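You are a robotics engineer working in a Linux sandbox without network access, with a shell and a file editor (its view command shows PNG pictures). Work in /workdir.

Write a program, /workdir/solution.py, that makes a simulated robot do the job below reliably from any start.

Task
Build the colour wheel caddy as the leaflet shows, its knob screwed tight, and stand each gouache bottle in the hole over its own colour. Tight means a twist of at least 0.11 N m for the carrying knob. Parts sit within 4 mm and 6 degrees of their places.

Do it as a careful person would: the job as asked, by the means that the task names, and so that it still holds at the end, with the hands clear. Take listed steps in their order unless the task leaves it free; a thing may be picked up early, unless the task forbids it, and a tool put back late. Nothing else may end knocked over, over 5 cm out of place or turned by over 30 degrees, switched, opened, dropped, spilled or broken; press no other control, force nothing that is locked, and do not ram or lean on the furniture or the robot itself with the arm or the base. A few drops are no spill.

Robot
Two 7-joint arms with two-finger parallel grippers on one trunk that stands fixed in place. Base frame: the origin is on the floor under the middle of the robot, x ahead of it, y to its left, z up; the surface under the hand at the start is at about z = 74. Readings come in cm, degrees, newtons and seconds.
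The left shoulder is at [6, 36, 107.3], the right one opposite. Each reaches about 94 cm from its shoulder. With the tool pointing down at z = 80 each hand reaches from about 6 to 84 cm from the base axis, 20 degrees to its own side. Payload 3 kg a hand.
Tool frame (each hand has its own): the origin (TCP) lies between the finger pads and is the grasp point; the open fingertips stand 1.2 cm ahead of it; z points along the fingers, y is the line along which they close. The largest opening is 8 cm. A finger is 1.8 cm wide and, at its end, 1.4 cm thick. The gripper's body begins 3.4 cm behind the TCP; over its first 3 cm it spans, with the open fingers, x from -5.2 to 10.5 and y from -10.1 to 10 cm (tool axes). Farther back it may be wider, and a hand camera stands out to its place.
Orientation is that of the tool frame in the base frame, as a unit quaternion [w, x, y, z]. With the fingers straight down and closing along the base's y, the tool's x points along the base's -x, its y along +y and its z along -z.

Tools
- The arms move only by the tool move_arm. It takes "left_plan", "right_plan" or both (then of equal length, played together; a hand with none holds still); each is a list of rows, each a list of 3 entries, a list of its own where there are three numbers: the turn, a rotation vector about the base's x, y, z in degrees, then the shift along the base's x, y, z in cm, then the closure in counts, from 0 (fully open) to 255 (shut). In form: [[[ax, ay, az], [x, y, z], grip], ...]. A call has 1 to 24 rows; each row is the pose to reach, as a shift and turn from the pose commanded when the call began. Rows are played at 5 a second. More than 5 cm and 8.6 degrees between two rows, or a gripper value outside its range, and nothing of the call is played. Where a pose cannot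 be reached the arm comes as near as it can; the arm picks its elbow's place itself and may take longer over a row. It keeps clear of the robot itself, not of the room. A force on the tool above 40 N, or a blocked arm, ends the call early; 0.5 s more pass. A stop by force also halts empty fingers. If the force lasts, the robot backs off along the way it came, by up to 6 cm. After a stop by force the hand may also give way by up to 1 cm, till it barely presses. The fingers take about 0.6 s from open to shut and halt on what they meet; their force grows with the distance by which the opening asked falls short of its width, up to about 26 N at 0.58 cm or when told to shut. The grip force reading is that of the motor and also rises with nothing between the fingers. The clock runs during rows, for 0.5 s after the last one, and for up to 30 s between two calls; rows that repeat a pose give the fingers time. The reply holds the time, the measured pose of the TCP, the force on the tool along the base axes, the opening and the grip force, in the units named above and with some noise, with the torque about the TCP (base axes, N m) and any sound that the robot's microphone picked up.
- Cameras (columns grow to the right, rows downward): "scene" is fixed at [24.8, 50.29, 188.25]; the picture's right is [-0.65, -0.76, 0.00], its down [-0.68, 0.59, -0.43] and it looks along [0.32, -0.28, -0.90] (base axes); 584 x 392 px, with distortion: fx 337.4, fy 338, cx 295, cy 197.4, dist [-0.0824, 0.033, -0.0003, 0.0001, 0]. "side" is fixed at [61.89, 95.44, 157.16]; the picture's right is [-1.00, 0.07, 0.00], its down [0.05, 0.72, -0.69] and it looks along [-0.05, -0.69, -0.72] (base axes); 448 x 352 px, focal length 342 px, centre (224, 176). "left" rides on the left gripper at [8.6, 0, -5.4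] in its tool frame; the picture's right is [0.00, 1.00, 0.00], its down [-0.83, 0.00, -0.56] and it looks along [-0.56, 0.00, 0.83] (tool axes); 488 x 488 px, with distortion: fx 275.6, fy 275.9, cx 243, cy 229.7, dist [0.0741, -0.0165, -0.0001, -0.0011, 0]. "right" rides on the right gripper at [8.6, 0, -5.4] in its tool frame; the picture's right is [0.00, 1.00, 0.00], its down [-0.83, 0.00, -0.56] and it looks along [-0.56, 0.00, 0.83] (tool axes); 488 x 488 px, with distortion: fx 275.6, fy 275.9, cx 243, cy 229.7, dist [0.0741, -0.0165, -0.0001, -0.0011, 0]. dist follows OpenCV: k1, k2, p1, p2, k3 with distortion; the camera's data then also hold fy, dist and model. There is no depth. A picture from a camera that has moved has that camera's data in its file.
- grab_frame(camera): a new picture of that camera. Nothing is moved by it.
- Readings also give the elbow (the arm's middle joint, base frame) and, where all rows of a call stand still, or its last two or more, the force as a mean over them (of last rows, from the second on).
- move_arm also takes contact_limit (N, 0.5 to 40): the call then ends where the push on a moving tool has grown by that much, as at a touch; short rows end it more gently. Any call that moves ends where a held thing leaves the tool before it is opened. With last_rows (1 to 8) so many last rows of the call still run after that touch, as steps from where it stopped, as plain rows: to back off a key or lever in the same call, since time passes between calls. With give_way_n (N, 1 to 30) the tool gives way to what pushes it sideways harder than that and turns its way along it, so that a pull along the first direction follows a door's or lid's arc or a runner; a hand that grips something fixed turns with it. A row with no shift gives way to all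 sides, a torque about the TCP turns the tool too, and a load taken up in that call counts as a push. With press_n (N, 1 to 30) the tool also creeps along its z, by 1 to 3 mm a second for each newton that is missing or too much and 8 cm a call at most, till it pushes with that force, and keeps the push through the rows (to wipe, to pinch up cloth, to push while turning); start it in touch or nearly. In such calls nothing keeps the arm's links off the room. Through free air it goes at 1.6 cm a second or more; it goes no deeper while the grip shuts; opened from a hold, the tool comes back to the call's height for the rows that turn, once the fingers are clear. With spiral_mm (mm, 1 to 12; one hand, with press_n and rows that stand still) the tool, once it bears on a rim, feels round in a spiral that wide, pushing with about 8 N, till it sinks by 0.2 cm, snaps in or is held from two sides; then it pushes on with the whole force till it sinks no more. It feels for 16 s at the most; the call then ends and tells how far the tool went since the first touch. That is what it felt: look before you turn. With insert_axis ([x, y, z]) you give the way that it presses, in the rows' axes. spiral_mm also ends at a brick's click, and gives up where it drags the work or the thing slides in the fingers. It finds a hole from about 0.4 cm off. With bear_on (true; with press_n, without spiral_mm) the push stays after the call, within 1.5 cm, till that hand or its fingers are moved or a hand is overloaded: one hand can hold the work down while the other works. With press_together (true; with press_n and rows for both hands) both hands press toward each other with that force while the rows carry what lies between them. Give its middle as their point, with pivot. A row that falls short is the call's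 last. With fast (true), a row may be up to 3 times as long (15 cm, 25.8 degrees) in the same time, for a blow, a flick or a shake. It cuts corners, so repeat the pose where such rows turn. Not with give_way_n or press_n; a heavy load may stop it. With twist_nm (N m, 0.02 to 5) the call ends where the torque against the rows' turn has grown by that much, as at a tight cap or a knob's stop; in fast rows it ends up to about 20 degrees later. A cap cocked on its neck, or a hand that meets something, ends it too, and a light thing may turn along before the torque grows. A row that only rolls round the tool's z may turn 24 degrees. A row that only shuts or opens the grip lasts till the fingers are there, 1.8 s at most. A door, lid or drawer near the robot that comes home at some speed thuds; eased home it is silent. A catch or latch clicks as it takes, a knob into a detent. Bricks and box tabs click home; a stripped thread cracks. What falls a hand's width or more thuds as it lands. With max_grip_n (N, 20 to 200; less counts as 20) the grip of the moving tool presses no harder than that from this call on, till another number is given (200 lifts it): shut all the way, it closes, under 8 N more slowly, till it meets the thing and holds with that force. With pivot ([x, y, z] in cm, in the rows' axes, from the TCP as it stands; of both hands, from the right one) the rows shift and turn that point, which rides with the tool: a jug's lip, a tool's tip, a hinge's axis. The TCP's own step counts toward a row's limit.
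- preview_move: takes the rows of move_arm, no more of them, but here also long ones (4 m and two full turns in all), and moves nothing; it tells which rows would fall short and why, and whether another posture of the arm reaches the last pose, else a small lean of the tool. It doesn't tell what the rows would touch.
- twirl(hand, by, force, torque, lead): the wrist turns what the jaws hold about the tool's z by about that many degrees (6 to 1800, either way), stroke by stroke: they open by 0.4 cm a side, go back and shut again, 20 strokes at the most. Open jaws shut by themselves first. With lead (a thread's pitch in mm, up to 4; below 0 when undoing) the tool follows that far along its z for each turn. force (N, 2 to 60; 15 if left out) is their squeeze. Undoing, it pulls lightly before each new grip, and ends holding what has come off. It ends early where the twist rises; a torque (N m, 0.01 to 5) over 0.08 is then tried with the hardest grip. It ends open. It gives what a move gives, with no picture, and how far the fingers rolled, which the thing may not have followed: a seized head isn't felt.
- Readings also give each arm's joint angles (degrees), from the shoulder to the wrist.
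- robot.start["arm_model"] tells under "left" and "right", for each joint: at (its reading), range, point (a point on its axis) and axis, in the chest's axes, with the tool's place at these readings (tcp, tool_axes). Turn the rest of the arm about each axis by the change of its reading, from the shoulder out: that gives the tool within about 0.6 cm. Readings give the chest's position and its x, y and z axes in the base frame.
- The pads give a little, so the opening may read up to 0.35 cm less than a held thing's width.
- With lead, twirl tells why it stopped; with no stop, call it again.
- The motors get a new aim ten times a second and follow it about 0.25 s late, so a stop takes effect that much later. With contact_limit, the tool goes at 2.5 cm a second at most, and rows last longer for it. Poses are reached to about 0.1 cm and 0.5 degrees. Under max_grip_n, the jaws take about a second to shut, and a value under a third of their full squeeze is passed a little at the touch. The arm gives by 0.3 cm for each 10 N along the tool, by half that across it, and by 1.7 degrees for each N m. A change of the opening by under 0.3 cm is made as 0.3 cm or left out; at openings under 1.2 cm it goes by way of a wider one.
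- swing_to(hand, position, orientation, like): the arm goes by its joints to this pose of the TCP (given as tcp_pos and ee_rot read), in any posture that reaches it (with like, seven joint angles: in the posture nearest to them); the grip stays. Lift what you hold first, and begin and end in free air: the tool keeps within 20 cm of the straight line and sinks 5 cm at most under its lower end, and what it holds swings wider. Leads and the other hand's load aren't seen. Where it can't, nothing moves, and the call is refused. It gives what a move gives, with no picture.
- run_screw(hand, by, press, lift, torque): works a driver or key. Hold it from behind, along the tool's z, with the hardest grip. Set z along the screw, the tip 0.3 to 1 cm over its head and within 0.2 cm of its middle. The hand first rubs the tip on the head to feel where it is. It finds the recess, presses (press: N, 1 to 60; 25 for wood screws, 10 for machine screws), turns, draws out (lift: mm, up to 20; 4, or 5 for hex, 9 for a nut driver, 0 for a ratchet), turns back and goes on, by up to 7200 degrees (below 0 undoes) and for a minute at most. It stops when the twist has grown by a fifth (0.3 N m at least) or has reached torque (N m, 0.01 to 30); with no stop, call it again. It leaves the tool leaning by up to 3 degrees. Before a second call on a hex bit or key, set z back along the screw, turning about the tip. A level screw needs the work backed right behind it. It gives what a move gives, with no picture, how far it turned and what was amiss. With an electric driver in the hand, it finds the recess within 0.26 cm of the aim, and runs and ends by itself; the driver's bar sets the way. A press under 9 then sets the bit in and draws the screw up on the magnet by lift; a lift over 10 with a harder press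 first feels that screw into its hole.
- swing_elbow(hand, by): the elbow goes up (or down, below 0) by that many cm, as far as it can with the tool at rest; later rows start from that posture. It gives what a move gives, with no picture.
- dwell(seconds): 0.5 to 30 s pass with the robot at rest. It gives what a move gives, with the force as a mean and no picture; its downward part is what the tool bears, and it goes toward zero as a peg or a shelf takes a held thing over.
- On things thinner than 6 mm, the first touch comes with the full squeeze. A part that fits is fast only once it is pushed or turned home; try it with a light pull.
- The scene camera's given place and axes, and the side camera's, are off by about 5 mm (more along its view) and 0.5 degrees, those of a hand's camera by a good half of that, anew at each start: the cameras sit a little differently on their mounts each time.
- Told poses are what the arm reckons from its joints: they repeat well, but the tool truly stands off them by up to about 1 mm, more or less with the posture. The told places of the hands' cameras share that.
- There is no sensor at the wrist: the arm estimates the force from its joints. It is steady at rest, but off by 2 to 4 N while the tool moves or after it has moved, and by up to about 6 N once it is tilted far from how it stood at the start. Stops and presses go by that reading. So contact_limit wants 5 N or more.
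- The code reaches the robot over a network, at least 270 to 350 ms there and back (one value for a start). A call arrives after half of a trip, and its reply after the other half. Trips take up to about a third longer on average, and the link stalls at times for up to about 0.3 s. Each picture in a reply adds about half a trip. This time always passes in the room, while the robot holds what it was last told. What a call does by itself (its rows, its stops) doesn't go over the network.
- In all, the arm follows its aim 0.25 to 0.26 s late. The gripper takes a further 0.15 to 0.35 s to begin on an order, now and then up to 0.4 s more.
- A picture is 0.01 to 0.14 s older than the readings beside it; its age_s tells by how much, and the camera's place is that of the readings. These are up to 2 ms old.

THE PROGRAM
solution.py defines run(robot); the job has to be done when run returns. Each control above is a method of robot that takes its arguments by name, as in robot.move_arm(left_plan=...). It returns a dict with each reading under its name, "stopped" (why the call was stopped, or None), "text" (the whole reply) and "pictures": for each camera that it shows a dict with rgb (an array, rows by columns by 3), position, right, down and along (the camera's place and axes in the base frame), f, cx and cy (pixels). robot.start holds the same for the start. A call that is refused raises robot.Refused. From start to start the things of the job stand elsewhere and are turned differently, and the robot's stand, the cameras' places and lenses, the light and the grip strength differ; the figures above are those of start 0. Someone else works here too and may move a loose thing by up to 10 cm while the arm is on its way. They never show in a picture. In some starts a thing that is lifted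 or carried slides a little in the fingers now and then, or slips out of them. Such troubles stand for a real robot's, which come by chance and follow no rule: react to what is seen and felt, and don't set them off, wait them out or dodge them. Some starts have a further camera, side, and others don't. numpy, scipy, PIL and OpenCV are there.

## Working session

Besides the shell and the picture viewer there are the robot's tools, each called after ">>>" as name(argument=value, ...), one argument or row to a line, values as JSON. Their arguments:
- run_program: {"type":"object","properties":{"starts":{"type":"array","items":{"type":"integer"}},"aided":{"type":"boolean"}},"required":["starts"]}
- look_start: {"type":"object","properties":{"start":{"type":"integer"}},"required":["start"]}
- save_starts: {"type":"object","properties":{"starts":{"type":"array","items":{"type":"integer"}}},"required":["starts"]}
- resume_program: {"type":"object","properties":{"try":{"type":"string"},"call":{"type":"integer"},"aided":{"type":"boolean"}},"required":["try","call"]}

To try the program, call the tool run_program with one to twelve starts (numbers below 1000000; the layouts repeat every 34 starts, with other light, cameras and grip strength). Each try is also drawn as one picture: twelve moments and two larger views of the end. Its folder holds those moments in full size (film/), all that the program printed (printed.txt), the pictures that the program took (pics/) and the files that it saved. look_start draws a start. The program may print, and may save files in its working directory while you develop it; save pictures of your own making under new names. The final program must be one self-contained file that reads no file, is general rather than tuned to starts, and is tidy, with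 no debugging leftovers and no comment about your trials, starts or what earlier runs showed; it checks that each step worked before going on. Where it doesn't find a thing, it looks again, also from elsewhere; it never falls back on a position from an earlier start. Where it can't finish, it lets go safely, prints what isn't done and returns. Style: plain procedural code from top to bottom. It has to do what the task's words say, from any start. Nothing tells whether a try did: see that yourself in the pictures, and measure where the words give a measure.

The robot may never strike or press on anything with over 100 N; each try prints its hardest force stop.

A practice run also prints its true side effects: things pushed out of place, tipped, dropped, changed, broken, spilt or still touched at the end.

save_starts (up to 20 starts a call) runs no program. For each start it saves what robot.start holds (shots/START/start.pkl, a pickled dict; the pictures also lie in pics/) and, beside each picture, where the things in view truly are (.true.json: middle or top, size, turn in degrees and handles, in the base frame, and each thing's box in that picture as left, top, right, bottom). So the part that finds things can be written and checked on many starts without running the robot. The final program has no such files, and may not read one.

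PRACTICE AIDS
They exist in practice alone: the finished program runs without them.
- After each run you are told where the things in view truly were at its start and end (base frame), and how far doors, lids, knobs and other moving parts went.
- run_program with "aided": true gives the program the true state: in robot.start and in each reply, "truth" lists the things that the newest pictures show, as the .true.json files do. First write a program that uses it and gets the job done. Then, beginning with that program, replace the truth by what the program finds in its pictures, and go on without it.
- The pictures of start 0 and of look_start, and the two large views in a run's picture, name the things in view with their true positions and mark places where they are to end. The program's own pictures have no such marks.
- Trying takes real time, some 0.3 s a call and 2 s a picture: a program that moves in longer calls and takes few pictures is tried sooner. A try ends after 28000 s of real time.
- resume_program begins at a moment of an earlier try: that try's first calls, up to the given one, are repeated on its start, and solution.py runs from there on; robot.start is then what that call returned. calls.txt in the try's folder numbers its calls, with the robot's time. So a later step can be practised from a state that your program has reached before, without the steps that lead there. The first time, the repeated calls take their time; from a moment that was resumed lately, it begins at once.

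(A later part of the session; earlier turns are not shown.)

```bash
cd /workdir && cat src/a_head.py src/b_vision.py; cat t72.py
```

```text
"""Build the colour wheel caddy and stand each gouache bottle over its own colour.

Lengths are in cm and angles in degrees. A thing is a dict with its kind, its
origin "c" and its axes "R" (z runs along its own upright axis).
"""
from functools import partial
from itertools import product

import cv2
import numpy as np
from scipy.optimize import least_squares, linear_sum_assignment
from scipy.spatial.transform import Rotation

UP = np.array([0.0, 0.0, 1.0])
HANDS = ("left", "right")
SIDE = {"left": 1, "right": -1}
TOOL_DOWN = np.diag([-1.0, 1.0, -1.0])
STRAIGHT_ELBOW, LINK_RADIUS, RELEASE_SLACK, SNUG, ROLLING_WIDTH = 38, 6.2, 0.9, 0.5, 1.8
CAMERA_AT = np.array([8.6, 0.0, -5.4])
CAMERA_AXES = np.array([[0, 1, 0], [-0.8281, 0, -0.5607], [-0.5607, 0, 0.8281]])

# The paints' hues, in the order of the base's sectors (anticlockwise from above), and the leaflet's steps.
HUE = {"red": 6, "orange": 23, "yellow": 47, "green": 113, "teal": 184, "blue": 230, "purple": 266, "pink": 332}
PILLARS = ("pillar 1", "pillar 2", "pillar 3", "pillar 4")
STEPS = (PILLARS, ("plate",), ("knob",), ("green", "yellow", "orange", "red"), ("pink", "purple", "blue", "teal"))
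SLOTS = sum(STEPS, ())
ROD_GRIP, KNOB_GRIP, KNOB_TWIST, EASY_REACH, AWKWARD, MISHAP_LIMIT = 6.5, 5.2, 0.3, 73.5, 11, 30
MISHAP_LIMIT = 9  #D

# Nominal sizes; one common scale is measured on the base.
BASE_APOTHEM, PLATE_APOTHEM = 10.5, 9.1
BOTTLE_RING, PIN_RING, PLATE_HOLE = 6.774, 3.39, 1.67
BASE_THICK, PLATE_THICK, BOARD_THICK = 2.2, 0.6, 0.6
POCKET_DEPTH, PEG, PILLAR_BODY, BOSS = 0.87, 0.8, 4.0, 1.6
BOARD_HALF, DESK_HEIGHT, DESK_FRONT = (17.0, 40.0), 74.0, 42.0
LEAFLET_HALF, LEAFLET_TALL, LEAFLET_LEAN = 21.0, 29.7, 22.5
HOLDERS_AT, HOLDERS_HALF = np.array([-12.35, 26.2, 0]), np.array([1.7, 9.9, 1.25])
# Each kind as a stack of cylinders (from, to, radius) along its z, and the rims (z, radius) that show.
STACK = {"pillar": [(0, 0.8, 0.36), (0.8, 4.8, 0.75), (4.8, 5.6, 0.36)],
         "bottle": [(0, 7.2, 1.58), (7.2, 10.0, 1.27)],
         "knob": [(0, 3.95, 1.07), (3.95, 6.15, 1.72), (6.15, 6.5, 1.3)],
         "plate": [(-0.6, 0, 9.5), (0, 1.6, 1.59)],
         "base": [(-2.2, 0, 11.0), (0, 7.4, 0.36)],
         "board": [], "leaflet": []}
RIMS = {"pillar": [(0, 0.3), (0.8, 0.75), (4.8, 0.75), (5.6, 0.3)],
        "bottle": [(0.05, 1.58), (1.1, 1.58), (4.25, 1.58), (7.6, 1.27), (10.0, 1.27), (10.0, 0.89)],
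        "knob": [(0, 1.07), (6.5, 1.3)]}

# The part of the desk that is searched, as a grid.
CELL = 0.2
GRID = np.stack(np.meshgrid(np.arange(22, 112, CELL), np.arange(-78, 76, CELL), [0.0], indexing="ij"), -1)[:, :, 0]

state = {}


# ---------------------------------------------------------------- geometry

def norm(v):
    return np.linalg.norm(v, axis=-1)


def unit(v):
    v = np.asarray(v, float)
    return v / np.maximum(norm(v), 1e-9)[..., None]


def flat(v):
    return np.asarray(v, float) * [1, 1, 0]


def polar(radius, angle):
    a = np.radians(angle)
    return np.stack([radius * np.cos(a), radius * np.sin(a), 0 * (radius * a)], -1)


def heading(v):
    return np.degrees(np.arctan2(v[..., 1], v[..., 0]))


def wrap(angle, period=360):
    return (angle + period / 2) % period - period / 2


def turn(vector):
    return Rotation.from_rotvec(np.radians(vector)).as_matrix()


def turn_vector(R):
    return np.degrees(Rotation.from_matrix(R).as_rotvec())


def angle_between(a, b):
    return np.degrees(np.arccos(np.clip((unit(a) * unit(b)).sum(-1), -1, 1)))


def turn_onto(a, b):
    """The shortest turn that takes direction a to direction b."""
    return turn(unit(np.cross(a, b)) * angle_between(a, b))


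def tool_axes(yaw, pitch=0):
    """Fingers down; a positive pitch points them toward the hand camera's side."""
    return turn([0, 0, yaw]) @ turn([0, pitch, 0]) @ TOOL_DOWN


def make(kind, c, R=None, **more):
    return dict(kind=kind, c=np.array(c, float), R=np.eye(3) if R is None else R, **more)


def point_on(thing, local):
    return thing["c"] + state["scale"] * np.asarray(local, float) @ thing["R"].T


def placed(P, R, points):
    return P[:, None] + np.einsum("nij,kj->nki", R, points)


def in_tool(thing, P, R):
    return dict(thing, c=(thing["c"] - P) @ R, R=R.T @ thing["R"])


def in_room(thing, P, R):
    return dict(thing, c=P + R @ thing["c"], R=R @ thing["R"])


def length(kind):
    return STACK[kind][-1][1]


def middle(thing):
    return point_on(thing, [0, 0, length(thing["kind"]) / 2 if thing["kind"] in RIMS else 0])


def lying(kind, centre, yaw, rise=0):
    R = turn([0, 0, yaw]) @ turn([0, 90 - rise, 0])
    return make(kind, centre - state["scale"] * length(kind) / 2 * R[:, 2], R)


def tilt(thing):
    return angle_between(thing["R"][:, 2], UP)


def cylinders(thing):
    """A thing as cylinders (foot, axis, height, radius, middles of the holes that one can see through)."""
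    s, kind = state["scale"], thing["kind"]
    holes = point_on(thing, polar(BOTTLE_RING, np.arange(8) * 45.0)) if kind == "plate" else ()
    return [(point_on(thing, [0, 0, a]), thing["R"][:, 2], (b - a) * s, r * s, holes if a < 0 else ()) for a, b, r in STACK[kind]]


def solids_of(things, but=None):
    return [c for t in things if t is not but for c in cylinders(t)]


def cylinder_distance(points, foot, axis, height, radius):
    p = points - foot
    a = p @ axis
    out = np.sqrt(np.maximum((p * p).sum(-1) - a * a, 0)) - radius
    a = np.abs(a - height / 2) - height / 2
    return np.hypot(np.maximum(a, 0), np.maximum(out, 0)) + np.minimum(np.maximum(a, out), 0)


def box_distance(points, centre, R, half):
    d = np.abs((points - centre) @ R) - half
    return norm(np.maximum(d, 0)) + np.minimum(d.max(-1), 0)


def hidden(points, eye, solids, slack):
    """Which points lie behind one of the cylinders, each shrunk by the slack."""
    out = np.zeros(len(points), bool)
    ray = eye - points
    for foot, axis, height, radius, holes in solids:
        p = points - foot
        a, da = p @ axis, ray @ axis + 1e-9
        t1, t2 = (slack - a) / da, (height - slack - a) / da
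        lo, hi = np.maximum(np.minimum(t1, t2), 0), np.minimum(np.maximum(t1, t2), 1)
        p, d = p - a[:, None] * axis, ray - da[:, None] * axis
        t = np.clip(-(p * d).sum(1) / ((d * d).sum(1) + 1e-9), lo, hi)
        behind = (lo < hi) & (norm(p + t[:, None] * d) < radius - slack)
        for hole in holes:
            gaps = [norm(np.cross(points + t[:, None] * ray - hole, axis)) for t in (lo, hi)]
            behind &= np.maximum(*gaps) > PLATE_HOLE * state["scale"] - 0.1
        out |= behind
    return out


# ---------------------------------------------------------------- pictures

def make_view(picture, hand, width):
    axes = np.array([picture["right"], picture["down"], picture["along"]], float)
    R = Rotation.from_matrix(axes.T @ CAMERA_AXES).as_matrix()
    image = cv2.GaussianBlur(picture["rgb"].astype(np.float32), (0, 0), 0.7)
    return dict(hand=hand, width=width, R=R, P=np.array(picture["position"]) - R @ CAMERA_AT, image=image,
                f=np.array([picture["f"], picture.get("fy", picture["f"])]),
                centre=np.array([picture["cx"], picture["cy"]]), dist=np.array(picture.get("dist", np.zeros(5))))


def camera(view):
    """The camera's place and axes, with the correction of its mount."""
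    eye = state["eye"][view["hand"]]
    return view["P"] + view["R"] @ (CAMERA_AT + eye[:3]), CAMERA_AXES @ (view["R"] @ turn(eye[3:])).T


def project(view, points):
    origin, axes = camera(view)
    p = (points - origin) @ axes.T
    z = np.maximum(p[..., 2], 1e-3)
    x, y = p[..., 0] / z, p[..., 1] / z
    k1, k2, p1, p2, k3 = view["dist"]
    r2 = np.minimum(x * x + y * y, 2.5)
    g = 1 + r2 * (k1 + r2 * (k2 + r2 * k3))
    u = x * g + 2 * p1 * x * y + p2 * (r2 + 2 * x * x)
    v = y * g + 2 * p2 * x * y + p1 * (r2 + 2 * y * y)
    return np.clip(np.stack([u, v], -1) * view["f"] + view["centre"], -5000, 5000)


def sample(image, uv, how=cv2.INTER_LINEAR):
    if not len(uv):
        return np.zeros(uv.shape[:-1] + image.shape[2:], image.dtype)
    grid = uv.astype(np.float32).reshape(len(uv), -1, 2)
    return cv2.remap(image, grid, None, how).reshape(uv.shape[:-1] + image.shape[2:])


def open_part(view):
    """The part of a picture that the hand itself does not cover."""
    known = state["calibrated"][view["hand"]]
    if view.get("masked") != known:
        mask = np.zeros(view["image"].shape[:2], np.float32)
        mask[3:445, 3:-3] = 1
        grow, gap = (0.15 if known else 0.7), view["width"] / 2
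        for side in (-1, 1):
            corners = [(x * (wide + grow), side * y, z) for z, wide, thick in ((1.1 + grow, 0.9, 1.4), (-3.7, 1.1, 2.7))
                       for x in (-1, 1) for y in (gap - grow, gap + thick + grow)]
            hull = cv2.convexHull(project(view, view["P"] + np.array(corners) @ view["R"].T).astype(np.int32))
            cv2.fillConvexPoly(mask, hull, 0)
        view["mask"], view["masked"] = mask, known
    return view["mask"]


def sees(view, points, solids=()):
    shown = sample(open_part(view), project(view, points)) > 0.99
    return shown & ~hidden(points, camera(view)[0], solids, -0.08)


# ---------------------------------------------------------------- fitting outlines to pictures

def circle(centre, radius, count):
    angles = np.arange(count) * 360 / count
    return np.asarray(centre) + polar(radius, angles), polar(1, angles + 90)


def line(a, b, count):
    a, b = np.asarray(a, float), np.asarray(b, float)
    return a + ((np.arange(count) + 0.5) / count)[:, None] * (b - a), np.tile(unit(b - a), (count, 1))


def octagon(apothem, z):
    corners = polar(apothem / np.cos(np.pi / 8), np.arange(9) * 45 - 22.5) + z * UP
    return [line(a, b, 8) for a, b in zip(corners, corners[1:])]


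def faces(kind, points, eye):
    """Which points on a thing it does not hide itself from an eye, all in its own frame."""
    return ~hidden(points, eye, [(a * UP, UP, b - a, r, ()) for a, b, r in STACK[kind]], 0.02)


def outline(kind, eye):
    """Points and tangents of the edges that show from an eye, both in the thing's own frame."""
    if kind == "base":
        parts = octagon(BASE_APOTHEM, 0) + [circle([0, 0, 0], 4.365, 32)]
        parts += [line(polar(4.6, a), polar(11.2, a), 8) for a in np.arange(8) * 45 + 22.5]
        parts += [circle(c, 1.641, 12) for c in polar(BOTTLE_RING, np.arange(8) * 45)]
        parts += [circle(c, 0.404, 10) for c in polar(PIN_RING, np.arange(4) * 90 + 45)]
    elif kind == "plate":
        parts = octagon(PLATE_APOTHEM, 0) + [circle([0, 0, BOSS], 1.59, 20), circle([0, 0, BOSS], 0.433, 10)]
        parts += [circle(c, PLATE_HOLE, 16) for c in polar(BOTTLE_RING, np.arange(8) * 45)]
        parts += [circle(c, 0.46, 10) for c in polar(PIN_RING, np.arange(4) * 90 + 45)]
    elif kind == "board":
        corners = np.array([[1, 1, 0], [-1, 1, 0], [-1, -1, 0], [1, -1, 0], [1, 1, 0]]) * [*BOARD_HALF, 0]
        parts = [line(a, b, int(norm(b - a))) for a, b in zip(corners, corners[1:])]
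    elif kind == "leaflet":
        corners = np.array([[0, 1, 1], [0, 1, 0], [0, -1, 0], [0, -1, 1]]) * [0, LEAFLET_HALF, LEAFLET_TALL]
        parts = [line(a, b, 40) for a, b in zip(corners / state["scale"], corners[1:] / state["scale"])]
    else:
        parts = [circle([0, 0, z], r, int(8 + 10 * r)) for z, r in RIMS[kind]]
        away = norm(flat(eye))
        for a, b, r in STACK[kind]:
            if away > r:
                spread = np.degrees(np.arccos(r / away))
                for side in polar(r, heading(eye) + np.array([-spread, spread])):
                    parts.append(line(side + (a + 0.15) * UP, side + (b - 0.15) * UP, int(1 + 2.5 * (b - a))))
    points, tangents = (np.concatenate(p) for p in zip(*parts))
    keep = faces(kind, points, eye)
    return points[keep], tangents[keep]


def find_edges(view, points, tangents, reach):
    """For each outline point the nearest clear edge across it: its pixel, the normal and a weight."""
    uv = project(view, points)
    along = unit(project(view, points + 0.01 * tangents) - uv)
    across = along[:, ::-1] * [-1, 1]
    steps = np.arange(-reach - 1.5, reach + 1.51, 0.5)
    grid = uv[:, None] + steps[:, None] * across[:, None]
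    strip = sum(sample(view["image"], grid + k * along[:, None], cv2.INTER_CUBIC) for k in (-1.2, 0, 1.2)) / 3
    slope, steps = norm(strip[:, 2:] - strip[:, :-2]), steps[2:-2]
    mid = slope[:, 1:-1]
    peaks = mid * (mid >= slope[:, 2:]) * (mid > slope[:, :-2])
    best = (np.sqrt(peaks) * np.exp(-0.5 * (steps / (0.7 * reach)) ** 2)).argmax(1)
    rows = np.arange(len(points))
    a, b, c = slope[rows, best], slope[rows, best + 1], slope[rows, best + 2]
    offset = steps[best] + np.clip(0.25 * (a - c) / (a - 2 * b + c - 1e-9), -0.5, 0.5)
    weight = np.clip((peaks[rows, best] - 2) / 8, 0, 1)
    return uv + offset[:, None] * across, across, weight


def visible_outline(thing, view, solids):
    eye = (camera(view)[0] - thing["c"]) @ thing["R"] / state["scale"]
    points, tangents = outline(thing["kind"], eye)
    keep = sees(view, point_on(thing, points), solids)
    return points[keep], tangents[keep]


def fit(thing, views, shift, twist, reaches, solids=()):
    """Pull a thing's outline onto the edges in the views.

    shift and twist tell how far it may be off along and about the robot's axes. The result's
    "score" is the share of its outline that lies on edges.
    """
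    spread, x = np.r_[np.ones(3) * shift, np.ones(3) * twist], np.zeros(6)
    free, start = np.flatnonzero(spread), middle(thing)

    def posed(x):
        spin = turn(x[3:])
        return dict(thing, c=start + x[:3] + spin @ (thing["c"] - start), R=spin @ thing["R"])

    def misses(moved, found):
        return np.concatenate([((project(v, point_on(moved, p)) - uv) * n).sum(1) for v, p, uv, n, _ in found])

    result = dict(thing, score=0.0, seen=0)
    for reach in reaches:
        found = []
        for view in views:
            points, tangents = visible_outline(result, view, solids)
            if len(points) > 3:
                found.append((view, points, *find_edges(view, point_on(result, points), tangents @ result["R"].T, reach)))
        if not found:
            return dict(result, score=0.0, seen=0)
        strength, miss = np.concatenate([f[4] for f in found]), misses(result, found)
        J = np.stack([(misses(posed(x + 1e-3 * np.eye(6)[i]), found) - miss) * 1e3 for i in free], 1)
        prior, step = np.diag(4 / spread[free] ** 2), np.zeros(len(free))
        for _ in range(6):
            w = strength / (1 + ((miss + J @ step) / (reach / 3)) ** 2) ** 2
            step = -np.linalg.solve(J.T @ (J * w[:, None]) + prior, J.T @ (w * miss) + prior @ x[free])
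        x[free] += step
        result = dict(posed(x), seen=len(miss), score=np.mean(strength * np.exp(-(miss + J @ step) ** 2)))
    return result

from off import *
np.set_printoptions(precision=3)
for r in sorted(glob.glob('runs/055_*'))[:5]:
    run=r[5:]; P={}; out={}
    looks=[]
    for l in open(r+'/log.txt'):
        for m in re.finditer(r' ([lr]) \[([^]]*)\] F',l): P[{'l':'left','r':'right'}[m.group(1)]]=np.array(eval(m.group(2))),'swing' in l
        if ' look ' in l: looks.append((int(l[:5]),l.split()[-1],P[l.split()[-1]]))
    pics=sorted(glob.glob(r+'/pics/*.json'),key=lambda f:int(os.path.basename(f).split('_')[0]))[-len(looks):]
    for (n,h,(p,sw)),f in list(zip(looks,pics)):
        j=json.load(open(f)); axes=np.array([j['right'],j['down'],j['along']]); R=Rotation.from_matrix(axes.T@CAMERA_AXES).as_matrix()
        out.setdefault((h,sw),[]).append((np.array(j['position'])-p)@R)
    for h,v in sorted(out.items()): print(run,h,len(v),np.median(v,0),np.std(v,0))
T={h:[] for h in HANDS}
for f in glob.glob('shots/*/start.pkl'):
    s=pickle.load(open(f,'rb'))
    for h in HANDS:
        w,x,y,z=s[h+'_ee_rot']; R=Rotation.from_quat([x,y,z,w]).as_matrix(); j=s['pictures'][h]
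        axes=np.array([j['right'],j['down'],j['along']]); Rv=Rotation.from_matrix(axes.T@CAMERA_AXES).as_matrix()
        T[h].append(turn_vector(R.T@Rv))
for h in HANDS: print(h,np.mean(T[h],0),np.std(T[h],0))
print(CAMERA_AXES@turn([0,-0.12,0]).T)
```

```bash
cd /workdir && cat src/d_arm.py; cat off.py; cat build.py
```

```text
# ---------------------------------------------------------------- the arms and the room around them

def forward(hand, q):
    """Tool places and axes, and the joints' points and axes, for a batch of joint angles."""
    model, chest = state["arms"][hand], state["chest"]
    R, shift, points, axes = np.tile(np.eye(3), (len(q), 1, 1)), np.zeros((len(q), 3)), [], []
    for j, (axis, point) in enumerate(zip(unit(model["axis"]), np.array(model["point"]))):
        points.append(R @ point + shift)
        axes.append(R @ axis)
        joint = turn((q[:, j] - model["at"][j])[:, None] * axis)
        shift = shift + np.einsum("nij,nj->ni", R, point - joint @ point)
        R = R @ joint
    return R @ model["tcp"] + shift + chest, R @ np.array(model["tool_axes"]).T, np.stack(points, 1) + chest, np.stack(axes, 1)


def shoulder(hand):
    return state["chest"] + state["arms"][hand]["point"][0]


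def inverse(hand, P, R, seed=None):
    """Elbow-up joint angles for a batch of tool poses, and whether they reach them."""
    limits = np.array(state["arms"][hand]["range"]) + [4, -4]
    limits[3, 0] = STRAIGHT_ELBOW
    if seed is None:
        bearing = heading(P - 21 * R[:, :, 2] - shoulder(hand))
        roll = SIDE[hand] * (heading(R[:, :, 1]) - 90 - bearing)
        seed = np.tile([0.0, 15, 0, 110, 0, 50, 0], (len(P), 1))
        seed[:, 0], seed[:, 6] = -SIDE[hand] * bearing, limits[6].mean() + wrap(roll - limits[6].mean())
    q = np.array(seed, float)
    for left in range(28, -1, -1):
        p, r, points, axes = forward(hand, q)
        miss = np.c_[P - p, 20 * np.radians(turn_vector(R @ r.transpose(0, 2, 1)))]
        J = np.concatenate([np.cross(axes, p[:, None] - points), 20 * axes], 2)
        solve = J @ np.linalg.inv(J.transpose(0, 2, 1) @ J + np.eye(6))
        drift = np.radians(q) * [0, 0, -0.5, 0, 0, 0, 0] * (left > 5)
        step = drift + np.einsum("nij,nj->ni", solve, miss - np.einsum("nji,nj->ni", J, drift))
        step /= np.maximum(1, np.abs(step).max(1, keepdims=True) / 0.4)
        q = np.clip(q + np.degrees(step), limits[:, 0], limits[:, 1])
    return q, norm(miss) < 0.1


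def hand_points(width):
    """Points on the hand in the tool frame, with the room that each wants around it."""
    fingers = [(x * wide, side * (width / 2 + y * thick), z) for side in (-1, 1) for x in (-1, 0, 1) for y in (0, 0.5, 1)
               for z, wide, thick in ((1.08, 0.9, 1.4), (0.54, 0.9, 1.4), (0, 0.9, 1.5), (-1.1, 1, 1.9), (-2.3, 1.05, 2.3))]
    body = [(x, y, -3.6) for x in np.linspace(-2, 2, 5) for y in np.linspace(-10.2, 10.2, 21)]
    body += [(x * wide, y, z) for x in (-1, 1) for y in np.linspace(-10.2, 10.2, 9) for z, wide in ((-5.5, 2.6), (-8, 3), (-11, 3.3))]
    body += [(x, y, -3.9) for x in (-5.2, -4.1, -3, 3, 4, 5, 6, 7.1, 8.2, 9.3, 10.5) for y in (-1.7, -0.6, 0.6, 1.7)]
    body += [(x, y, z) for x in (-5.2, 10.5) for y in (-1.7, 1.7) for z in (-6, -8)]
    body += [p + z * UP for p in polar(5.4, np.arange(12) * 30.0) for z in (-11, -14, -17, -20, -23.5, -27, -30)]
    body += [(x, y, z) for x in (-2.5, 2.5) for y in (-9.5, 9.5) for z in (-13, -16.5)]
    return np.array(fingers + body, float), np.r_[np.full(len(fingers), 0.1), np.full(len(body), 0.45)]


def rim_points(thing):
    rims = [circle([0, 0, z], r, 8 + 2 * int(r))[0] for a, b, r in STACK[thing["kind"]] for z in (a, (a + b) / 2, b)]
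    return point_on(thing, np.concatenate(rims))


def link_points(hand, q):
    """Middles of balls, LINK_RADIUS wide, that cover an arm from the elbow to the wrist; the forearm bulges toward the other arm."""
    _, _, joints, axes = forward(hand, q)
    elbow, wrist, inward = joints[:, 3], joints[:, 4], -SIDE[hand] * axes[:, 5] * np.sign(state["arms"][hand]["axis"][5][1])
    shares = ((1, 0), (0.5, 0), (0.25, 0), (0, 0), (0.45, 4), (0.3, 6.5), (0.15, 7), (0, 7.5), (0, 4))
    return np.stack([wrist + share * (elbow - wrist) + bulge * inward for share, bulge in shares] + [joints[:, 6]], 1)


def solid_distance(points, solids):
    """From points to the nearest cylinder; far ones are skipped."""
    distance = np.full(points.shape[:-1], 9.0)
    lo, hi = points.reshape(-1, 3).min(0), points.reshape(-1, 3).max(0)
    for foot, axis, height, radius, _ in solids:
        centre, extent = foot + axis * height / 2, np.abs(axis) * height / 2 + radius * np.sqrt(np.maximum(1 - axis ** 2, 0)) + 9
        if (centre + extent > lo).all() and (centre - extent < hi).all():
            near = (np.abs(points - centre) < extent).all(-1)
            distance[near] = np.minimum(distance[near], cylinder_distance(points[near], foot, axis, height, radius))
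    return distance


def room_distance(hand, points, things):
    """From points, grouped by pose, to the furniture, the robot's other parts and some things."""
    other = HANDS[1 - HANDS.index(hand)]
    robot = [(flat(shoulder(h)), UP, shoulder(h)[2] + 10, 12, ()) for h in HANDS] + [(park_place(other) - 2 * UP, UP, 40, 13, ())]
    distance = solid_distance(points, solids_of(things) + robot)
    if not state["leaflet"]:
        return np.minimum(distance, points[..., 2] - state["desk"] - 12)
    board, scale = state["board"], state["scale"]
    local = (points - board["c"]) @ board["R"]
    back = (state["leaflet"]["c"] - board["c"]) @ board["R"][:, 0] + 19
    return np.min([distance, points[..., 2] - state["desk"], leaflet_distance(points) - 0.7, holder_distance(points),
                   box_distance(local, -UP, np.eye(3), [scale * BOARD_HALF[0], scale * BOARD_HALF[1], 1]),
                   local[..., 1] - state["desk ends"][0] - 1, state["desk ends"][1] + 6 - local[..., 1], back - local[..., 0]], axis=0)


def pose_costs(hand, P, R, width, things, rise=0, leeway=0):
    """How awkward each tool pose is; infinite where it collides or, up to a rise above it, is out of reach."""
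    points, room = hand_points(width)
    world, cost = placed(P, R, points), np.full(len(P), np.inf)
    clear = room_distance(hand, world, things) - room
    finger = room < 0.2
    ok = np.flatnonzero(clear.min(1) > -leeway)
    if not len(ok):
        return cost
    q, reached = inverse(hand, P[ok], R[ok])
    if rise:
        reached &= inverse(hand, P[ok] + rise * UP, R[ok], q)[1]
    limits = np.array(state["arms"][hand]["range"])
    links = room_distance(hand, link_points(hand, q), things).min(1) - LINK_RADIUS
    cloth = np.maximum(on_grid(state["cloth"], world[ok]) - world[ok, :, 2], 0)
    value = (3 * ramp(clear[ok][:, finger].min(1), 0.9, 0) ** 2 + 3 * ramp(clear[ok][:, ~finger].min(1), 2, 0) ** 2
             + 1.5 * cloth[:, finger].max(1) + 0.7 * cloth[:, ~finger].max(1)
             + 2 * ramp(q[:, 3], 65, STRAIGHT_ELBOW) ** 2 + np.abs(q[:, 4]) / 100 + 3 * ramp(np.abs(q[:, 4]), 110, 140)
             + np.abs(q[:, 6] - limits[6].mean()) / 400 + 3 * ramp(q[:, 0], 45, 75)
             + 2 * ramp(np.minimum(q - limits[:, 0], limits[:, 1] - q).min(1), 25, 4) ** 2 + 3 * ramp(links, 2, 0) ** 2)
    cost[ok] = np.where(reached & (links > -leeway), value, np.inf)
    return cost


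# ---------------------------------------------------------------- moving

def command(name, **arguments):
    state["reading"] = getattr(state["robot"], name)(**arguments)
    note(name, {k: v for k, v in arguments.items() if k not in ("left_plan", "right_plan", "like", "orientation", "position")}, brief=1)  #D
    held = state["held"]
    if held and opening(held["hand"]) < 0.4 * held["width"]:
        state["held"], state["fallen"] = None, held["kind"]
        raise RuntimeError(f"the {held['kind']} has slipped out of the fingers")
    return state["reading"]


def pose(hand):
    w, x, y, z = state["reading"][hand + "_ee_rot"]
    return np.array(state["reading"][hand + "_tcp_pos"], float), Rotation.from_quat([x, y, z, w]).as_matrix()


def opening(hand):
    return state["reading"][hand + "_gripper_width"]


def move(hand, P, R=None, step=3.0, rest=0, ease=1, **options):
    """Go straight to a pose, slowing down if ease is above 1; tells why the move was stopped, if it was."""
    here, axes = pose(hand)
    shift, spin = P - here, np.zeros(3) if R is None else turn_vector(R @ axes.T)
    count = int(np.clip(np.ceil(ease * max(norm(shift) / step, norm(spin) / 7)), 1, 24 - rest))
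    rows = [[list(spin * share), list(shift * share), state["grip"][hand]] for share in 1 - (np.arange(count)[::-1] / count) ** ease]
    reply = command("move_arm", **{hand + "_plan": rows + rows[-1:] * rest}, **options)
    if "leant on" in reply["text"] or "blocked" in (reply["stopped"] or ""):
        back = unit(here - pose(hand)[0]) + 2 * UP
        command("move_arm", **{hand + "_plan": [[[0, 0, 0], list(back * share), state["grip"][hand]] for share in (0.5, 1)]})
        raise RuntimeError(f"the {hand} arm touched something")
    return reply["stopped"]


def free_move(hand, P, R=None, step=3.0):
    """A move that is meant to touch nothing."""
    for _ in range(2):
        stopped = move(hand, P, R, step)
        if stopped:
            raise RuntimeError(f"the {hand} hand was {stopped}")
        if norm(pose(hand)[0] - P) < 0.6:
            return
    raise RuntimeError(f"the {hand} hand did not get where it should")


def set_opening(hand, width):
    state["grip"][hand] = int(np.clip(255 * (1 - width / 8), 0, 255))
    move(hand, pose(hand)[0], rest=2)


def shut(hand):
    state["grip"][hand] = 255
    move(hand, pose(hand)[0], rest=4)


def all_things():
    return caddy() + state["loose"]


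def path_room(hand, postures, points):
    """The least room on the way by the joints from posture to posture."""
    q = np.concatenate([np.linspace(a, b, 2 + int(np.abs(b - a).max() / 2.5)) for a, b in zip(postures, postures[1:])])
    P, R, _, _ = forward(hand, q)
    room = room_distance(hand, placed(P, R, points), all_things()).min(1)
    return np.minimum(room, room_distance(hand, link_points(hand, q), all_things()).min(1) - LINK_RADIUS)


def swing(hand, start, end):
    """Go by the joints from one posture to another, in halves if the robot refuses the whole."""
    P, R, _, _ = forward(hand, end[None])
    x, y, z, w = Rotation.from_matrix(R[0]).as_quat()
    try:
        stopped = command("swing_to", hand=hand, position=list(P[0]), orientation=[w, x, y, z], like=list(end))["stopped"]
    except state["robot"].Refused:
        note("REFUSED", start.round(), end.round(), state["reading"][hand + "_joint angles"], count=1)  #D
        if np.abs(end - start).max() < 25:
            return free_move(hand, P[0], R[0])
        swing(hand, start, (start + end) / 2)
        return swing(hand, (start + end) / 2, end)
    if stopped:
        raise RuntimeError(f"the {hand} arm's swing was stopped ({stopped})")


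def travel(hand, P, R):
    """Rise straight up, swing over everything to above a pose, and sink straight to it."""
    here, axes = pose(hand)
    points = hand_points(opening(hand))[0]
    if state["held"]:
        points = np.r_[points, rim_points(state["held"])]
    hang = [-(points @ r[2]).min() for r in (axes, R)]
    middle_way = shoulder(hand) + polar(44, heading((here + P) / 2 - shoulder(hand)))
    now, best = np.array([state["reading"][hand + "_joint angles"]]), None
    for detour, level in [(d, z) for d in (0, 1) for z in (13.5, 17.5, 22, 27)]:
        places = [p + UP * max(0, state["desk"] + level + h - p[2]) for p, h in zip((here, P), hang)]
        turned = [axes, R]
        if detour:
            places.insert(1, flat(middle_way) + UP * (state["desk"] + level + max(hang) + 4))
            turned.insert(1, tool_axes(heading(R[:, 1]) - 90))
        q, reached = inverse(hand, np.array(places), np.array(turned))
        if places[0][2] > here[2] + 0.3:
            q[:1], reached[:1] = inverse(hand, places[0][None], axes[None], now)
        else:
            q[0], reached[0] = now[0], True
        if reached.all():
            room = path_room(hand, q, points)
            wanted = min(2.0, room[0] - 0.3, room[-1] - 0.3)
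            if best is None or room.min() > best[0]:
                best = room.min(), places, q
            if room.min() > max(wanted, 0.5):
                best = room.min(), places, q
                break
    if best is None or best[0] < 0:
        raise RuntimeError(f"no clear way for the {hand} hand")
    _, places, q = best
    note("travel", hand, P, "level", level, "detour", detour, "room %.1f" % best[0], "q", q[-1].round())  #D
    if places[0][2] > here[2] + 0.3:
        free_move(hand, places[0], axes, 4)
    for start, end in zip(q, q[1:]):
        swing(hand, start, end)
    if places[-1][2] > P[2] + 0.3:
        free_move(hand, P, R, 4)


def park_place(hand):
    return np.array([30, 38 * SIDE[hand], DESK_HEIGHT + 60])


def park(hand):
    if norm(pose(hand)[0] - park_place(hand)) > 2:
        travel(hand, park_place(hand), tool_axes(0))


def make_way_for(hand):
    park(HANDS[1 - HANDS.index(hand)])


def look(hand):
    picture = state["robot"].grab_frame(camera=hand)["pictures"][hand]
    note("look", hand, count=1)  #D
    return make_view(picture, hand, opening(hand))


def look_at(point, count, hands=HANDS, height=24.0):
    """Pictures of a place from several sides, taken by the hand that gets there best."""
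    yaws, pitches = (a.ravel() for a in np.meshgrid(np.arange(0, 360, 30.0), [20, 10, 0, -12, -25, -40]))
    R = np.array([tool_axes(yaw, pitch) for yaw, pitch in zip(yaws, pitches)])
    eyes = flat(point) + (state["desk"] + height) * UP - polar((state["desk"] + height - point[2]) * np.tan(np.radians(20 - pitches)), yaws)
    P = eyes - R @ CAMERA_AT
    costs = {h: pose_costs(h, P, R, 8, all_things()) + np.abs(pitches) / 30 for h in hands}
    hand = min(hands, key=lambda h: np.sort(np.minimum(costs[h], 20))[:12].sum() - 4 * (norm(pose(h)[0] - park_place(h)) > 2))
    traits, chosen = np.c_[eyes / 12, R[:, :, 0], 2.5 * R[:, :, 2]], []
    for _ in range(count):
        novelty = np.min([np.minimum(norm(traits - traits[k]), 2) for k in chosen] + [np.full(len(P), 2)], axis=0)
        merit = 2 * novelty - costs[hand]
        if np.isfinite(merit.max()):
            chosen.append(int(merit.argmax()))
    if chosen:
        make_way_for(hand)
        widen(hand)
    views = []
    for k in sorted(chosen, key=lambda k: wrap(yaws[k] - heading(point - shoulder(hand)) + 45 * SIDE[hand])):
        travel(hand, P[k], R[k])
        views.append(look(hand))
    return views


def widen(hand):
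    if state["grip"][hand]:
        set_opening(hand, 8)

import glob,pickle,sys,time
import numpy as np, cv2
from mont import mont
from truth import short
np.set_printoptions(precision=2,suppress=True,linewidth=170)
for f in sorted(glob.glob('/workdir/src/*.py')): exec(compile(open(f).read(),f,'exec'))
exec(open('/workdir/dbg.py').read())
def note(*a,**k):
    if LOUD[0]: print(*a)
LOUD=[0]
def dump(*a): pass
def fresh():
    state.clear(); state.update(scale=0.97,eye={h:np.zeros(6) for h in HANDS},calibrated={h:False for h in HANDS})
def old(s):
    D=pickle.load(open(f'/workdir/runs/008_start{s}/views.pkl','rb')); fresh()
    return {k:make_view(v,v['hand'],v['width']) for k,v in D['V'].items()},D['truth']
def bgr(v): return np.clip(v['image'],0,255).astype(np.uint8)[:,:,::-1].copy()
def overlay(things,v,z=2,solids=(),crop=None):
    im=cv2.resize(bgr(v),None,fx=z,fy=z,interpolation=cv2.INTER_CUBIC); U=[]
    for t in things:
        p,_=visible_outline(t,v,solids)
        for u in project(v,point_on(t,p)): cv2.circle(im,tuple(np.round(u*z+(z-1)/2).astype(int)),1,(255,0,255),-1)
    if crop:
        u=(project(v,middle(things[0]))*z).astype(int); im=cv2.copyMakeBorder(im,crop,crop,crop,crop,0); u=np.clip(u,0,488*z); im=im[u[1]:u[1]+2*crop,u[0]:u[0]+2*crop]
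    return im
def tget(T,n): return [t for t in T if n in t['name']]
def oldcal(s):
    V,T=old(s); c=pickle.load(open('/workdir/cal.pkl','rb'))[s]
    state.update(eye=c['eye'],scale=c['scale'],calibrated={h:True for h in HANDS}); return V,T,c['base']
def rect(v,t,w=3,lo=-1,hi=11,res=50):
    a=t['R'][:,2]; n=unit(np.cross(a,camera(v)[0]-middle(t))); s=state['scale']
    Z,X=np.meshgrid(np.arange(hi*res,lo*res,-1)/res,np.arange(-w*res,w*res)/res,indexing='ij')
    im=np.clip(sample(v['image'],project(v,t['c']+s*(Z[...,None]*a+X[...,None]*n)),cv2.INTER_CUBIC),0,255).astype(np.uint8)[:,:,::-1].copy()
    for z in range(lo,hi+1):
        y=int((hi-z)*res); cv2.line(im,(0,y),(25,y),(0,255,255),1); cv2.line(im,(2*w*res-25,y),(2*w*res,y),(0,255,255),1); cv2.putText(im,str(z),(27,y+4),0,.4,(0,255,255))
    for x in np.arange(-w,w,.5): cv2.line(im,(int((x+w)*res),0),(int((x+w)*res),12),(0,255,255),1)
    return im
def axes_for(a): return turn_onto(UP,unit(a)) if angle_between(a,UP)<179 else turn([180,0,0])
def start_state():
    state.update(desk=74.0,white={h:np.array([215.,195,170]) for h in HANDS})
def boot(V):
    start_state(); vs=[v for k,v in V.items() if k!='up']
    b=find_base(vs)
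    for h in HANDS: b=calibrate(h,[v for v in vs if v['hand']==h],b,h=='left')
    state['desk']=b['c'][2]-2.2*state['scale']-.6
    vs=[v for k,v in V.items() if k[0] in 'LR']
    find_furniture(vs); return vs,b
def err(t,T):
    c=[x for x in T if t['kind'] in x['name']]; m=middle(t)+(.5*UP if t['kind']=='plate' else 0)
    x=min(c,key=lambda x:norm(m-x['centre'])); e=m-x['centre']
    return '%s e%s tilt %.0f/%d sc %.2f'%(short(x['name']),e,tilt(t),x['tilt'],t['score']) if norm(e)<2 else 'FALSE %s tilt %.0f sc %.2f'%(m,tilt(t),t['score'])
def allthings(s):
    V,T=old(s); vs,b=boot(V); th=[b]; th+=find_plate(vs,th); th+=find_standing_bottles(vs,th)
    for t in tget(T,'bottle'):
        if t['tilt']>5: th+=find_lying_bottle(vs,th,t['name'].split()[0])
    th+=find_knob(vs,th); th+=find_pillars(vs,th)[:4]
    return V,T,vs,th

def big(v):
    if isinstance(v,dict) and 'image' in v: return dict(v,image=np.float32(v['image']))
    return type(v)(big(x) for x in v) if isinstance(v,(list,tuple)) else v
def load(p):
    d,st,T=pickle.load(open('/workdir/runs/'+p,'rb')); state.clear(); state.update(st,cloth=np.zeros(GRID.shape[:2],np.float32)); DBG['truth']=T; return big(d)
def save(ims,c=4):
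    while len(ims)%c: ims=ims+[0*ims[0]]
    cv2.imwrite('/workdir/v/m.png',np.vstack([np.hstack(ims[i:i+c]) for i in range(0,len(ims),c)]))
def ck(p):
    st,n=pickle.load(open('/workdir/runs/'+p,'rb')); state.clear(); state.update(st,cloth=np.float32(st['cloth']))
import json,os,re
def views_of(run,a,b):
    looks=[]; w={'left':8,'right':8}
    for l in open(f'/workdir/runs/{run}/log.txt'):
        for m in re.finditer(r' ([lr]) \[[^]]*\] F \[[^]]*\] w ([0-9.]+)',l): w[{'l':'left','r':'right'}[m.group(1)]]=float(m.group(2))
        if ' look ' in l: looks.append((int(l[:5]),l.split()[-1],w[l.split()[-1]]))
    pics=sorted(glob.glob(f'/workdir/runs/{run}/pics/*.png'),key=lambda f:int(os.path.basename(f).split('_')[0]))[-len(looks):]
    return [make_view(dict(json.load(open(p[:-3]+'json')),rgb=cv2.imread(p)[:,:,::-1]),h,w) for (n,h,w),p in zip(looks,pics) if a<=n<=b]
def plan_img(V,z):
    return np.clip(fuse(V,z,lambda i,v:i),0,255).astype(np.uint8)[:,:,::-1].copy()
import glob,sys
# build.py [final] [checkpoint.pkl] [experiment.py]
src=''.join(open(f).read() for f in sorted(glob.glob('/workdir/src/*.py')))
if 'final' in sys.argv:
    src='\n'.join(l for l in src.split('\n') if not l.endswith('#D')).replace('  #F','')
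else:
    src='\n'.join(l for l in src.split('\n') if not l.endswith('#F'))
    d=open('/workdir/dbg.py').read()
    for a in sys.argv[1:]:
        if a.endswith('.pkl'): d=d.replace('RESUME = None','RESUME = %r'%('/workdir/runs/'+a))
        if a.endswith('.py'): d+='\n'+open(a).read()
    src+=d
compile(src,'solution.py','exec'); open('/workdir/solution.py','w').write(src); print(len(src.split('\n')),'lines')
```

```bash
cd /workdir && python3 t72.py; cat src/g_run.py; grep -n 'view\["P"\]\|v\["P"\]' src/*.py dbg.py
```

```text
055_start241 ('left', False) 56 [ 8.562  0.011 -5.468] [0.024 0.021 0.039]
055_start241 ('left', True) 28 [ 8.561  0.011 -5.46 ] [0.032 0.031 0.019]
055_start241 ('right', False) 80 [ 8.592 -0.019 -5.491] [0.021 0.022 0.027]
055_start241 ('right', True) 33 [ 8.588 -0.027 -5.491] [0.032 0.035 0.028]
055_start243 ('left', False) 96 [ 8.564  0.017 -5.471] [0.023 0.024 0.026]
055_start243 ('left', True) 41 [ 8.557  0.025 -5.467] [0.021 0.022 0.03 ]
055_start243 ('right', False) 93 [ 8.589 -0.024 -5.493] [0.02  0.02  0.031]
055_start243 ('right', True) 46 [ 8.582 -0.027 -5.494] [0.03 0.02 0.03]
055_start244 ('left', False) 92 [ 8.378  0.004 -5.183] [0.022 0.021 0.018]
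055_start244 ('left', True) 88 [ 8.382  0.008 -5.182] [0.02  0.022 0.025]
055_start244 ('right', False) 35 [ 8.596 -0.028 -5.49 ] [0.019 0.019 0.024]
055_start244 ('right', True) 27 [ 8.585 -0.03  -5.494] [0.023 0.022 0.021]
055_start245 ('left', False) 98 [ 8.563  0.003 -5.465] [0.025 0.023 0.029]
055_start245 ('left', True) 40 [ 8.563 -0.007 -5.458] [0.023 0.023 0.034]
055_start245 ('right', False) 67 [ 8.594 -0.035 -5.484] [0.025 0.024 0.027]
055_start245 ('right', True) 35 [ 8.59  -0.045 -5.487] [0.026 0.031 0.028]
055_start246 ('left', False) 124 [ 8.566  0.018 -5.456] [0.025 0.02  0.032]
055_start246 ('left', True) 44 [ 8.568  0.015 -5.453] [0.017 0.024 0.027]
055_start246 ('right', False) 39 [ 8.591 -0.017 -5.492] [0.021 0.022 0.031]
055_start246 ('right', True) 30 [ 8.591 -0.02  -5.488] [0.03  0.019 0.031]
left [ 0.014 -0.122 -0.003] [0.055 0.049 0.058]
right [ 0.006 -0.123 -0.003] [0.059 0.054 0.053]
[[ 0.     1.     0.   ]
 [-0.827  0.    -0.562]
 [-0.562  0.     0.827]]


# ---------------------------------------------------------------- the job

def inspect(thing):
    """Look closely at a thing that lies or is in doubt; false if it is not there."""
    views = look_at(middle(thing), 3, height=22)
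    dump("inspect", (views, thing))  #D
    if views and not (follow(thing, views) and (thing["kind"] != "pillar" or thing["score"] > 0.45)):
        if thing["kind"] == "pillar":
            state["no pillar"].append(middle(thing))
        forget(thing)
        take_stock(views)
        return False
    for other in state["loose"]:
        if other is not thing and norm(middle(other) - middle(thing)) < 12 and len(in_sight(other, views)) > 1:
            follow(other, views)
    if thing["kind"] == "bottle":
        beside = on_grid(state["cloth"], point_on(thing, 7 * UP) + polar(3.5, np.arange(8) * 45.0)).max() > state["desk"] + 1
        thing["covered"] = beside or mean_likeness(side_colours(thing, views, others(thing), 5.5, 7), thing["paint"]) < 0.6
    thing["inspected"] = True
    return True


def blockers(thing, planner):
    """The fewest things that have to go before a planner finds a plan for a thing; pillars come out again for what lies between them."""
    free = PILLARS * bool(on_base(thing) and "plate" not in state["built"])
    near = [t for t in others(thing) if t["kind"] in RIMS and ("slot" not in t or t["slot"] in free) and norm(middle(t) - middle(thing)) < 32]
    near.sort(key=lambda t: ("slot" not in t, -norm(middle(t) - middle(thing))))
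    if not planner(thing, near):
        return []
    for other in list(near):
        fewer = [t for t in near if t is not other]
        if fewer and planner(thing, fewer):
            near = fewer
    return near


def cut_off():
    """The bottles that the filled caddy would make much harder to reach."""
    def ease(thing, things):
        return min(hold_costs(hand, levelled(thing), holds_on(thing), things, 8).min() for hand in HANDS)

    filled = [state["base"]] + [seat(slot) for slot in SLOTS]
    near = [t for t in loose("bottle") if not t.get("moves") and norm(t["c"] - state["base"]["c"]) < 35]
    return [t for t in near if ease(t, filled) > ease(t, caddy()) + 2.5]


def choices(*groups):
    """Things with a planner to try on each: the wanted ones, those in their way, rolling, and last the awkward grips."""
    for wanted in groups:
        easy = [(thing, partial(plan_for, slots=slots, limit=AWKWARD)) for thing, slots in wanted]
        yield from easy
        for thing, planner in easy:
            for other in blockers(thing, planner):
                yield other, partial(plan_for, limit=AWKWARD)
        yield from ((thing, rolling_plan) for thing, _ in wanted if thing.get("rolls", 0) < 2)
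        for thing, slots in wanted:
            for planner in (partial(plan_for, slots=slots), rolling_plan):
                yield thing, planner
                for other in blockers(thing, planner):
                    yield other, plan_for
                    yield from ((t, plan_for) for t in blockers(other, plan_for))
                    yield other, rolling_plan


def advance(slots):
    """Make one move, or take one look, that brings one of the slots nearer to being filled."""
    kind = kind_of(slots[0])
    things = sorted(loose(kind), key=lambda t: (
        len(t.get("tried", ())) // 2, not on_base(t), not t.get("moves"), not is_upright(t), t["score"] < 0.6))
    wanted = [(t, [t["paint"]] if kind == "bottle" else slots) for t in things if kind != "bottle" or t["paint"] in slots]
    early = cut_off() if kind == "knob" else stray_plates() or [t for t in things if kind == "pillar" and on_base(t)]
    for thing, planner in choices([(t, slots * (t["kind"] == "pillar" and len(early) == 1)) for t in early], wanted):
        if not thing.get("inspected") and (tilt(thing) > 8 or thing["score"] < 0.6) and not inspect(thing):
            return
        plan = planner(thing)
        if plan:
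            return carry_out(thing, plan) if "goal" in plan else roll_aside(thing, plan)
    for thing, _ in wanted:
        apart = norm(flat(middle(thing) - state["base"]["c"]))
        if not (thing.get("cramped") or on_base(thing)) and apart < 26:
            return thing.update(cramped=15 if apart < 14 else apart + 9)
    for thing in loose(kind) * (kind == "pillar"):
        state["no pillar"].append(middle(thing))
        forget(thing)
    if not lacking(kind):
        raise RuntimeError(f"there is no way to bring the {kind} to its place")
    search()


def carry_out(thing, plan):
    hand, goal = plan["hand"], plan["goal"]
    note("PLAN", thing["kind"], thing.get("paint"), middle(thing), "tilt %.0f" % tilt(thing), hand, plan["hold"], "cost %.1f" % plan["cost"], goal.get("slot"), goal["c"], tilt(goal).round())  #D
    if "slot" in thing:
        state["built"].remove(thing.pop("slot"))
        state["loose"].append(thing)
    state["doubt"] = middle(thing)
    take(thing, plan)
    state["doubt"], state["fallen"] = None, None
    lift(hand)
    check_hold(hand)
    if "slot" in goal:
        put_in(hand, goal["slot"])
    else:
        set_down(hand, goal)


def recover():
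    """After a mishap: free the hand, then see anew how the caddy and the things around the mishap are."""
    hand = max(HANDS, key=lambda h: norm(pose(h)[0] - park_place(h)))
    if state["held"]:
        put_aside(hand)
    place = pose(hand)[0] if state["doubt"] is None else state["doubt"]
    state["held"], state["doubt"] = None, None
    views = look_at(flat(place) + state["desk"] * UP, 4, height=31)
    find_lacking(views, [])
    views += check_caddy()
    take_stock(views, dropped=True)
    dump("recover", views)  #D


def build():
    """Work through the leaflet's steps, going back to any part that turns out not to sit."""
    mishaps, ready, troubled, checked = 0, False, False, 0
    ready = bool(RESUME)  #D
    for _ in range(140):
        if checkpoint(state["built"][-1:]):  #D
            return  #D
        done = next((k for k, step in enumerate(STEPS) if not set(step) <= set(state["built"])), len(STEPS))
        try:
            if not ready:
                set_up()
                ready = True
            elif troubled:
                recover()
                troubled = False
            elif done > 2 and not state["tight"]:
                tighten()
            elif done in (0, 3, 4) and state["carries"] < 4 and norm(easier_place() - state["base"]["c"]) > 1.5:
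                carry_caddy(easier_place())
            elif done == len(STEPS) and norm(state.get("caddy home", state["base"]["c"]) - state["base"]["c"]) > 3.2:
                carry_caddy(state["caddy home"])
            elif done in (1, len(STEPS)) and checked != done:
                check_caddy()
                checked = done
            elif done == len(STEPS):
                return
            else:
                checked = 0 if stray_plates() else min(checked, done)
                advance([slot for slot in STEPS[done] if slot not in state["built"]])
        except (RuntimeError, state["robot"].Refused) as mishap:
            note("MISHAP", mishap, "at call", DBG["n"], loud=1)  #D
            print("Mishap:", mishap)  #F
            mishaps, troubled = mishaps + (1 if ready else 8), ready
        if mishaps > MISHAP_LIMIT or state["surveys"] > 8:
            return


def finish():
    """Let go of anything that is still held, and take both hands clear."""
    for hand in sorted(HANDS, key=lambda h: -norm(pose(h)[0] - park_place(h))):
        try:
            if state["held"] and state["held"]["hand"] == hand:
                lower_and_let_go(hand)
            park(hand)
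        except (RuntimeError, state["robot"].Refused) as mishap:
            print("Mishap:", mishap)


def run(robot):
    state.update(robot=robot, reading=robot.start, held=None, fallen=None, doubt=None, built=[], tight=False, surveys=0, carries=0,
                 cloth=np.zeros(GRID.shape[:2], np.float32), grip={h: 0 for h in HANDS})
    state["no pillar"] = []
    state["tints"] = {}  #D
    if resume(robot):  #D
        return build(), finish(), report()  #D
    state.update(arms=robot.start["arm_model"], chest=np.array(robot.start["chest position"]))
    build()
    finish()
    missing = [slot for slot in SLOTS if slot not in state["built"]]
    missing += ["the knob's tightening"] * (not state["tight"])
    print("Not done: " + ", ".join(missing) if missing else "The caddy is built and filled.")
    report()  #D
src/b_vision.py:16:    return view["P"] + view["R"] @ (CAMERA_AT + eye[:3]), CAMERA_AXES @ (view["R"] @ turn(eye[3:])).T
src/b_vision.py:49:            hull = cv2.convexHull(project(view, view["P"] + np.array(corners) @ view["R"].T).astype(np.int32))
src/c_find.py:176:        places = [v["P"] + v["R"] @ (CAMERA_AT + x[:3] + growth * mount @ t["c"]) - base["c"] - x[7:10] for v, t in sights]
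src/f_handle.py:245:        cv2.fillConvexPoly(mask, cv2.convexHull(project(view, view["P"] + rims @ view["R"].T).astype(np.int32)), 1)
src/f_handle.py:254:    stack, thing = STACK[thing["kind"]][thing["kind"] == "plate":], in_room(thing, view["P"], view["R"])
src/f_handle.py:289:    note("hold", held["kind"], "same %.2f" % sameness(before, view, old_view), truth_error(in_room(held, view["P"], view["R"])))  #D
src/f_handle.py:299:    note("hold", held["kind"], "SLID" * int(gain(found) > enough), "%.2f" % change(found), middle(found) - middle(before), "turn", turn_vector(found["R"] @ before["R"].T), "score %.2f/%.2f gain %.2f/%.2f" % (found["score"], before["score"], gain(found), gain(before)), truth_error(in_room(held, view["P"], view["R"])))  #D
src/f_handle.py:455:    if not measure_caddy([view], [in_room(state["held"], view["P"], view["R"])]):
```

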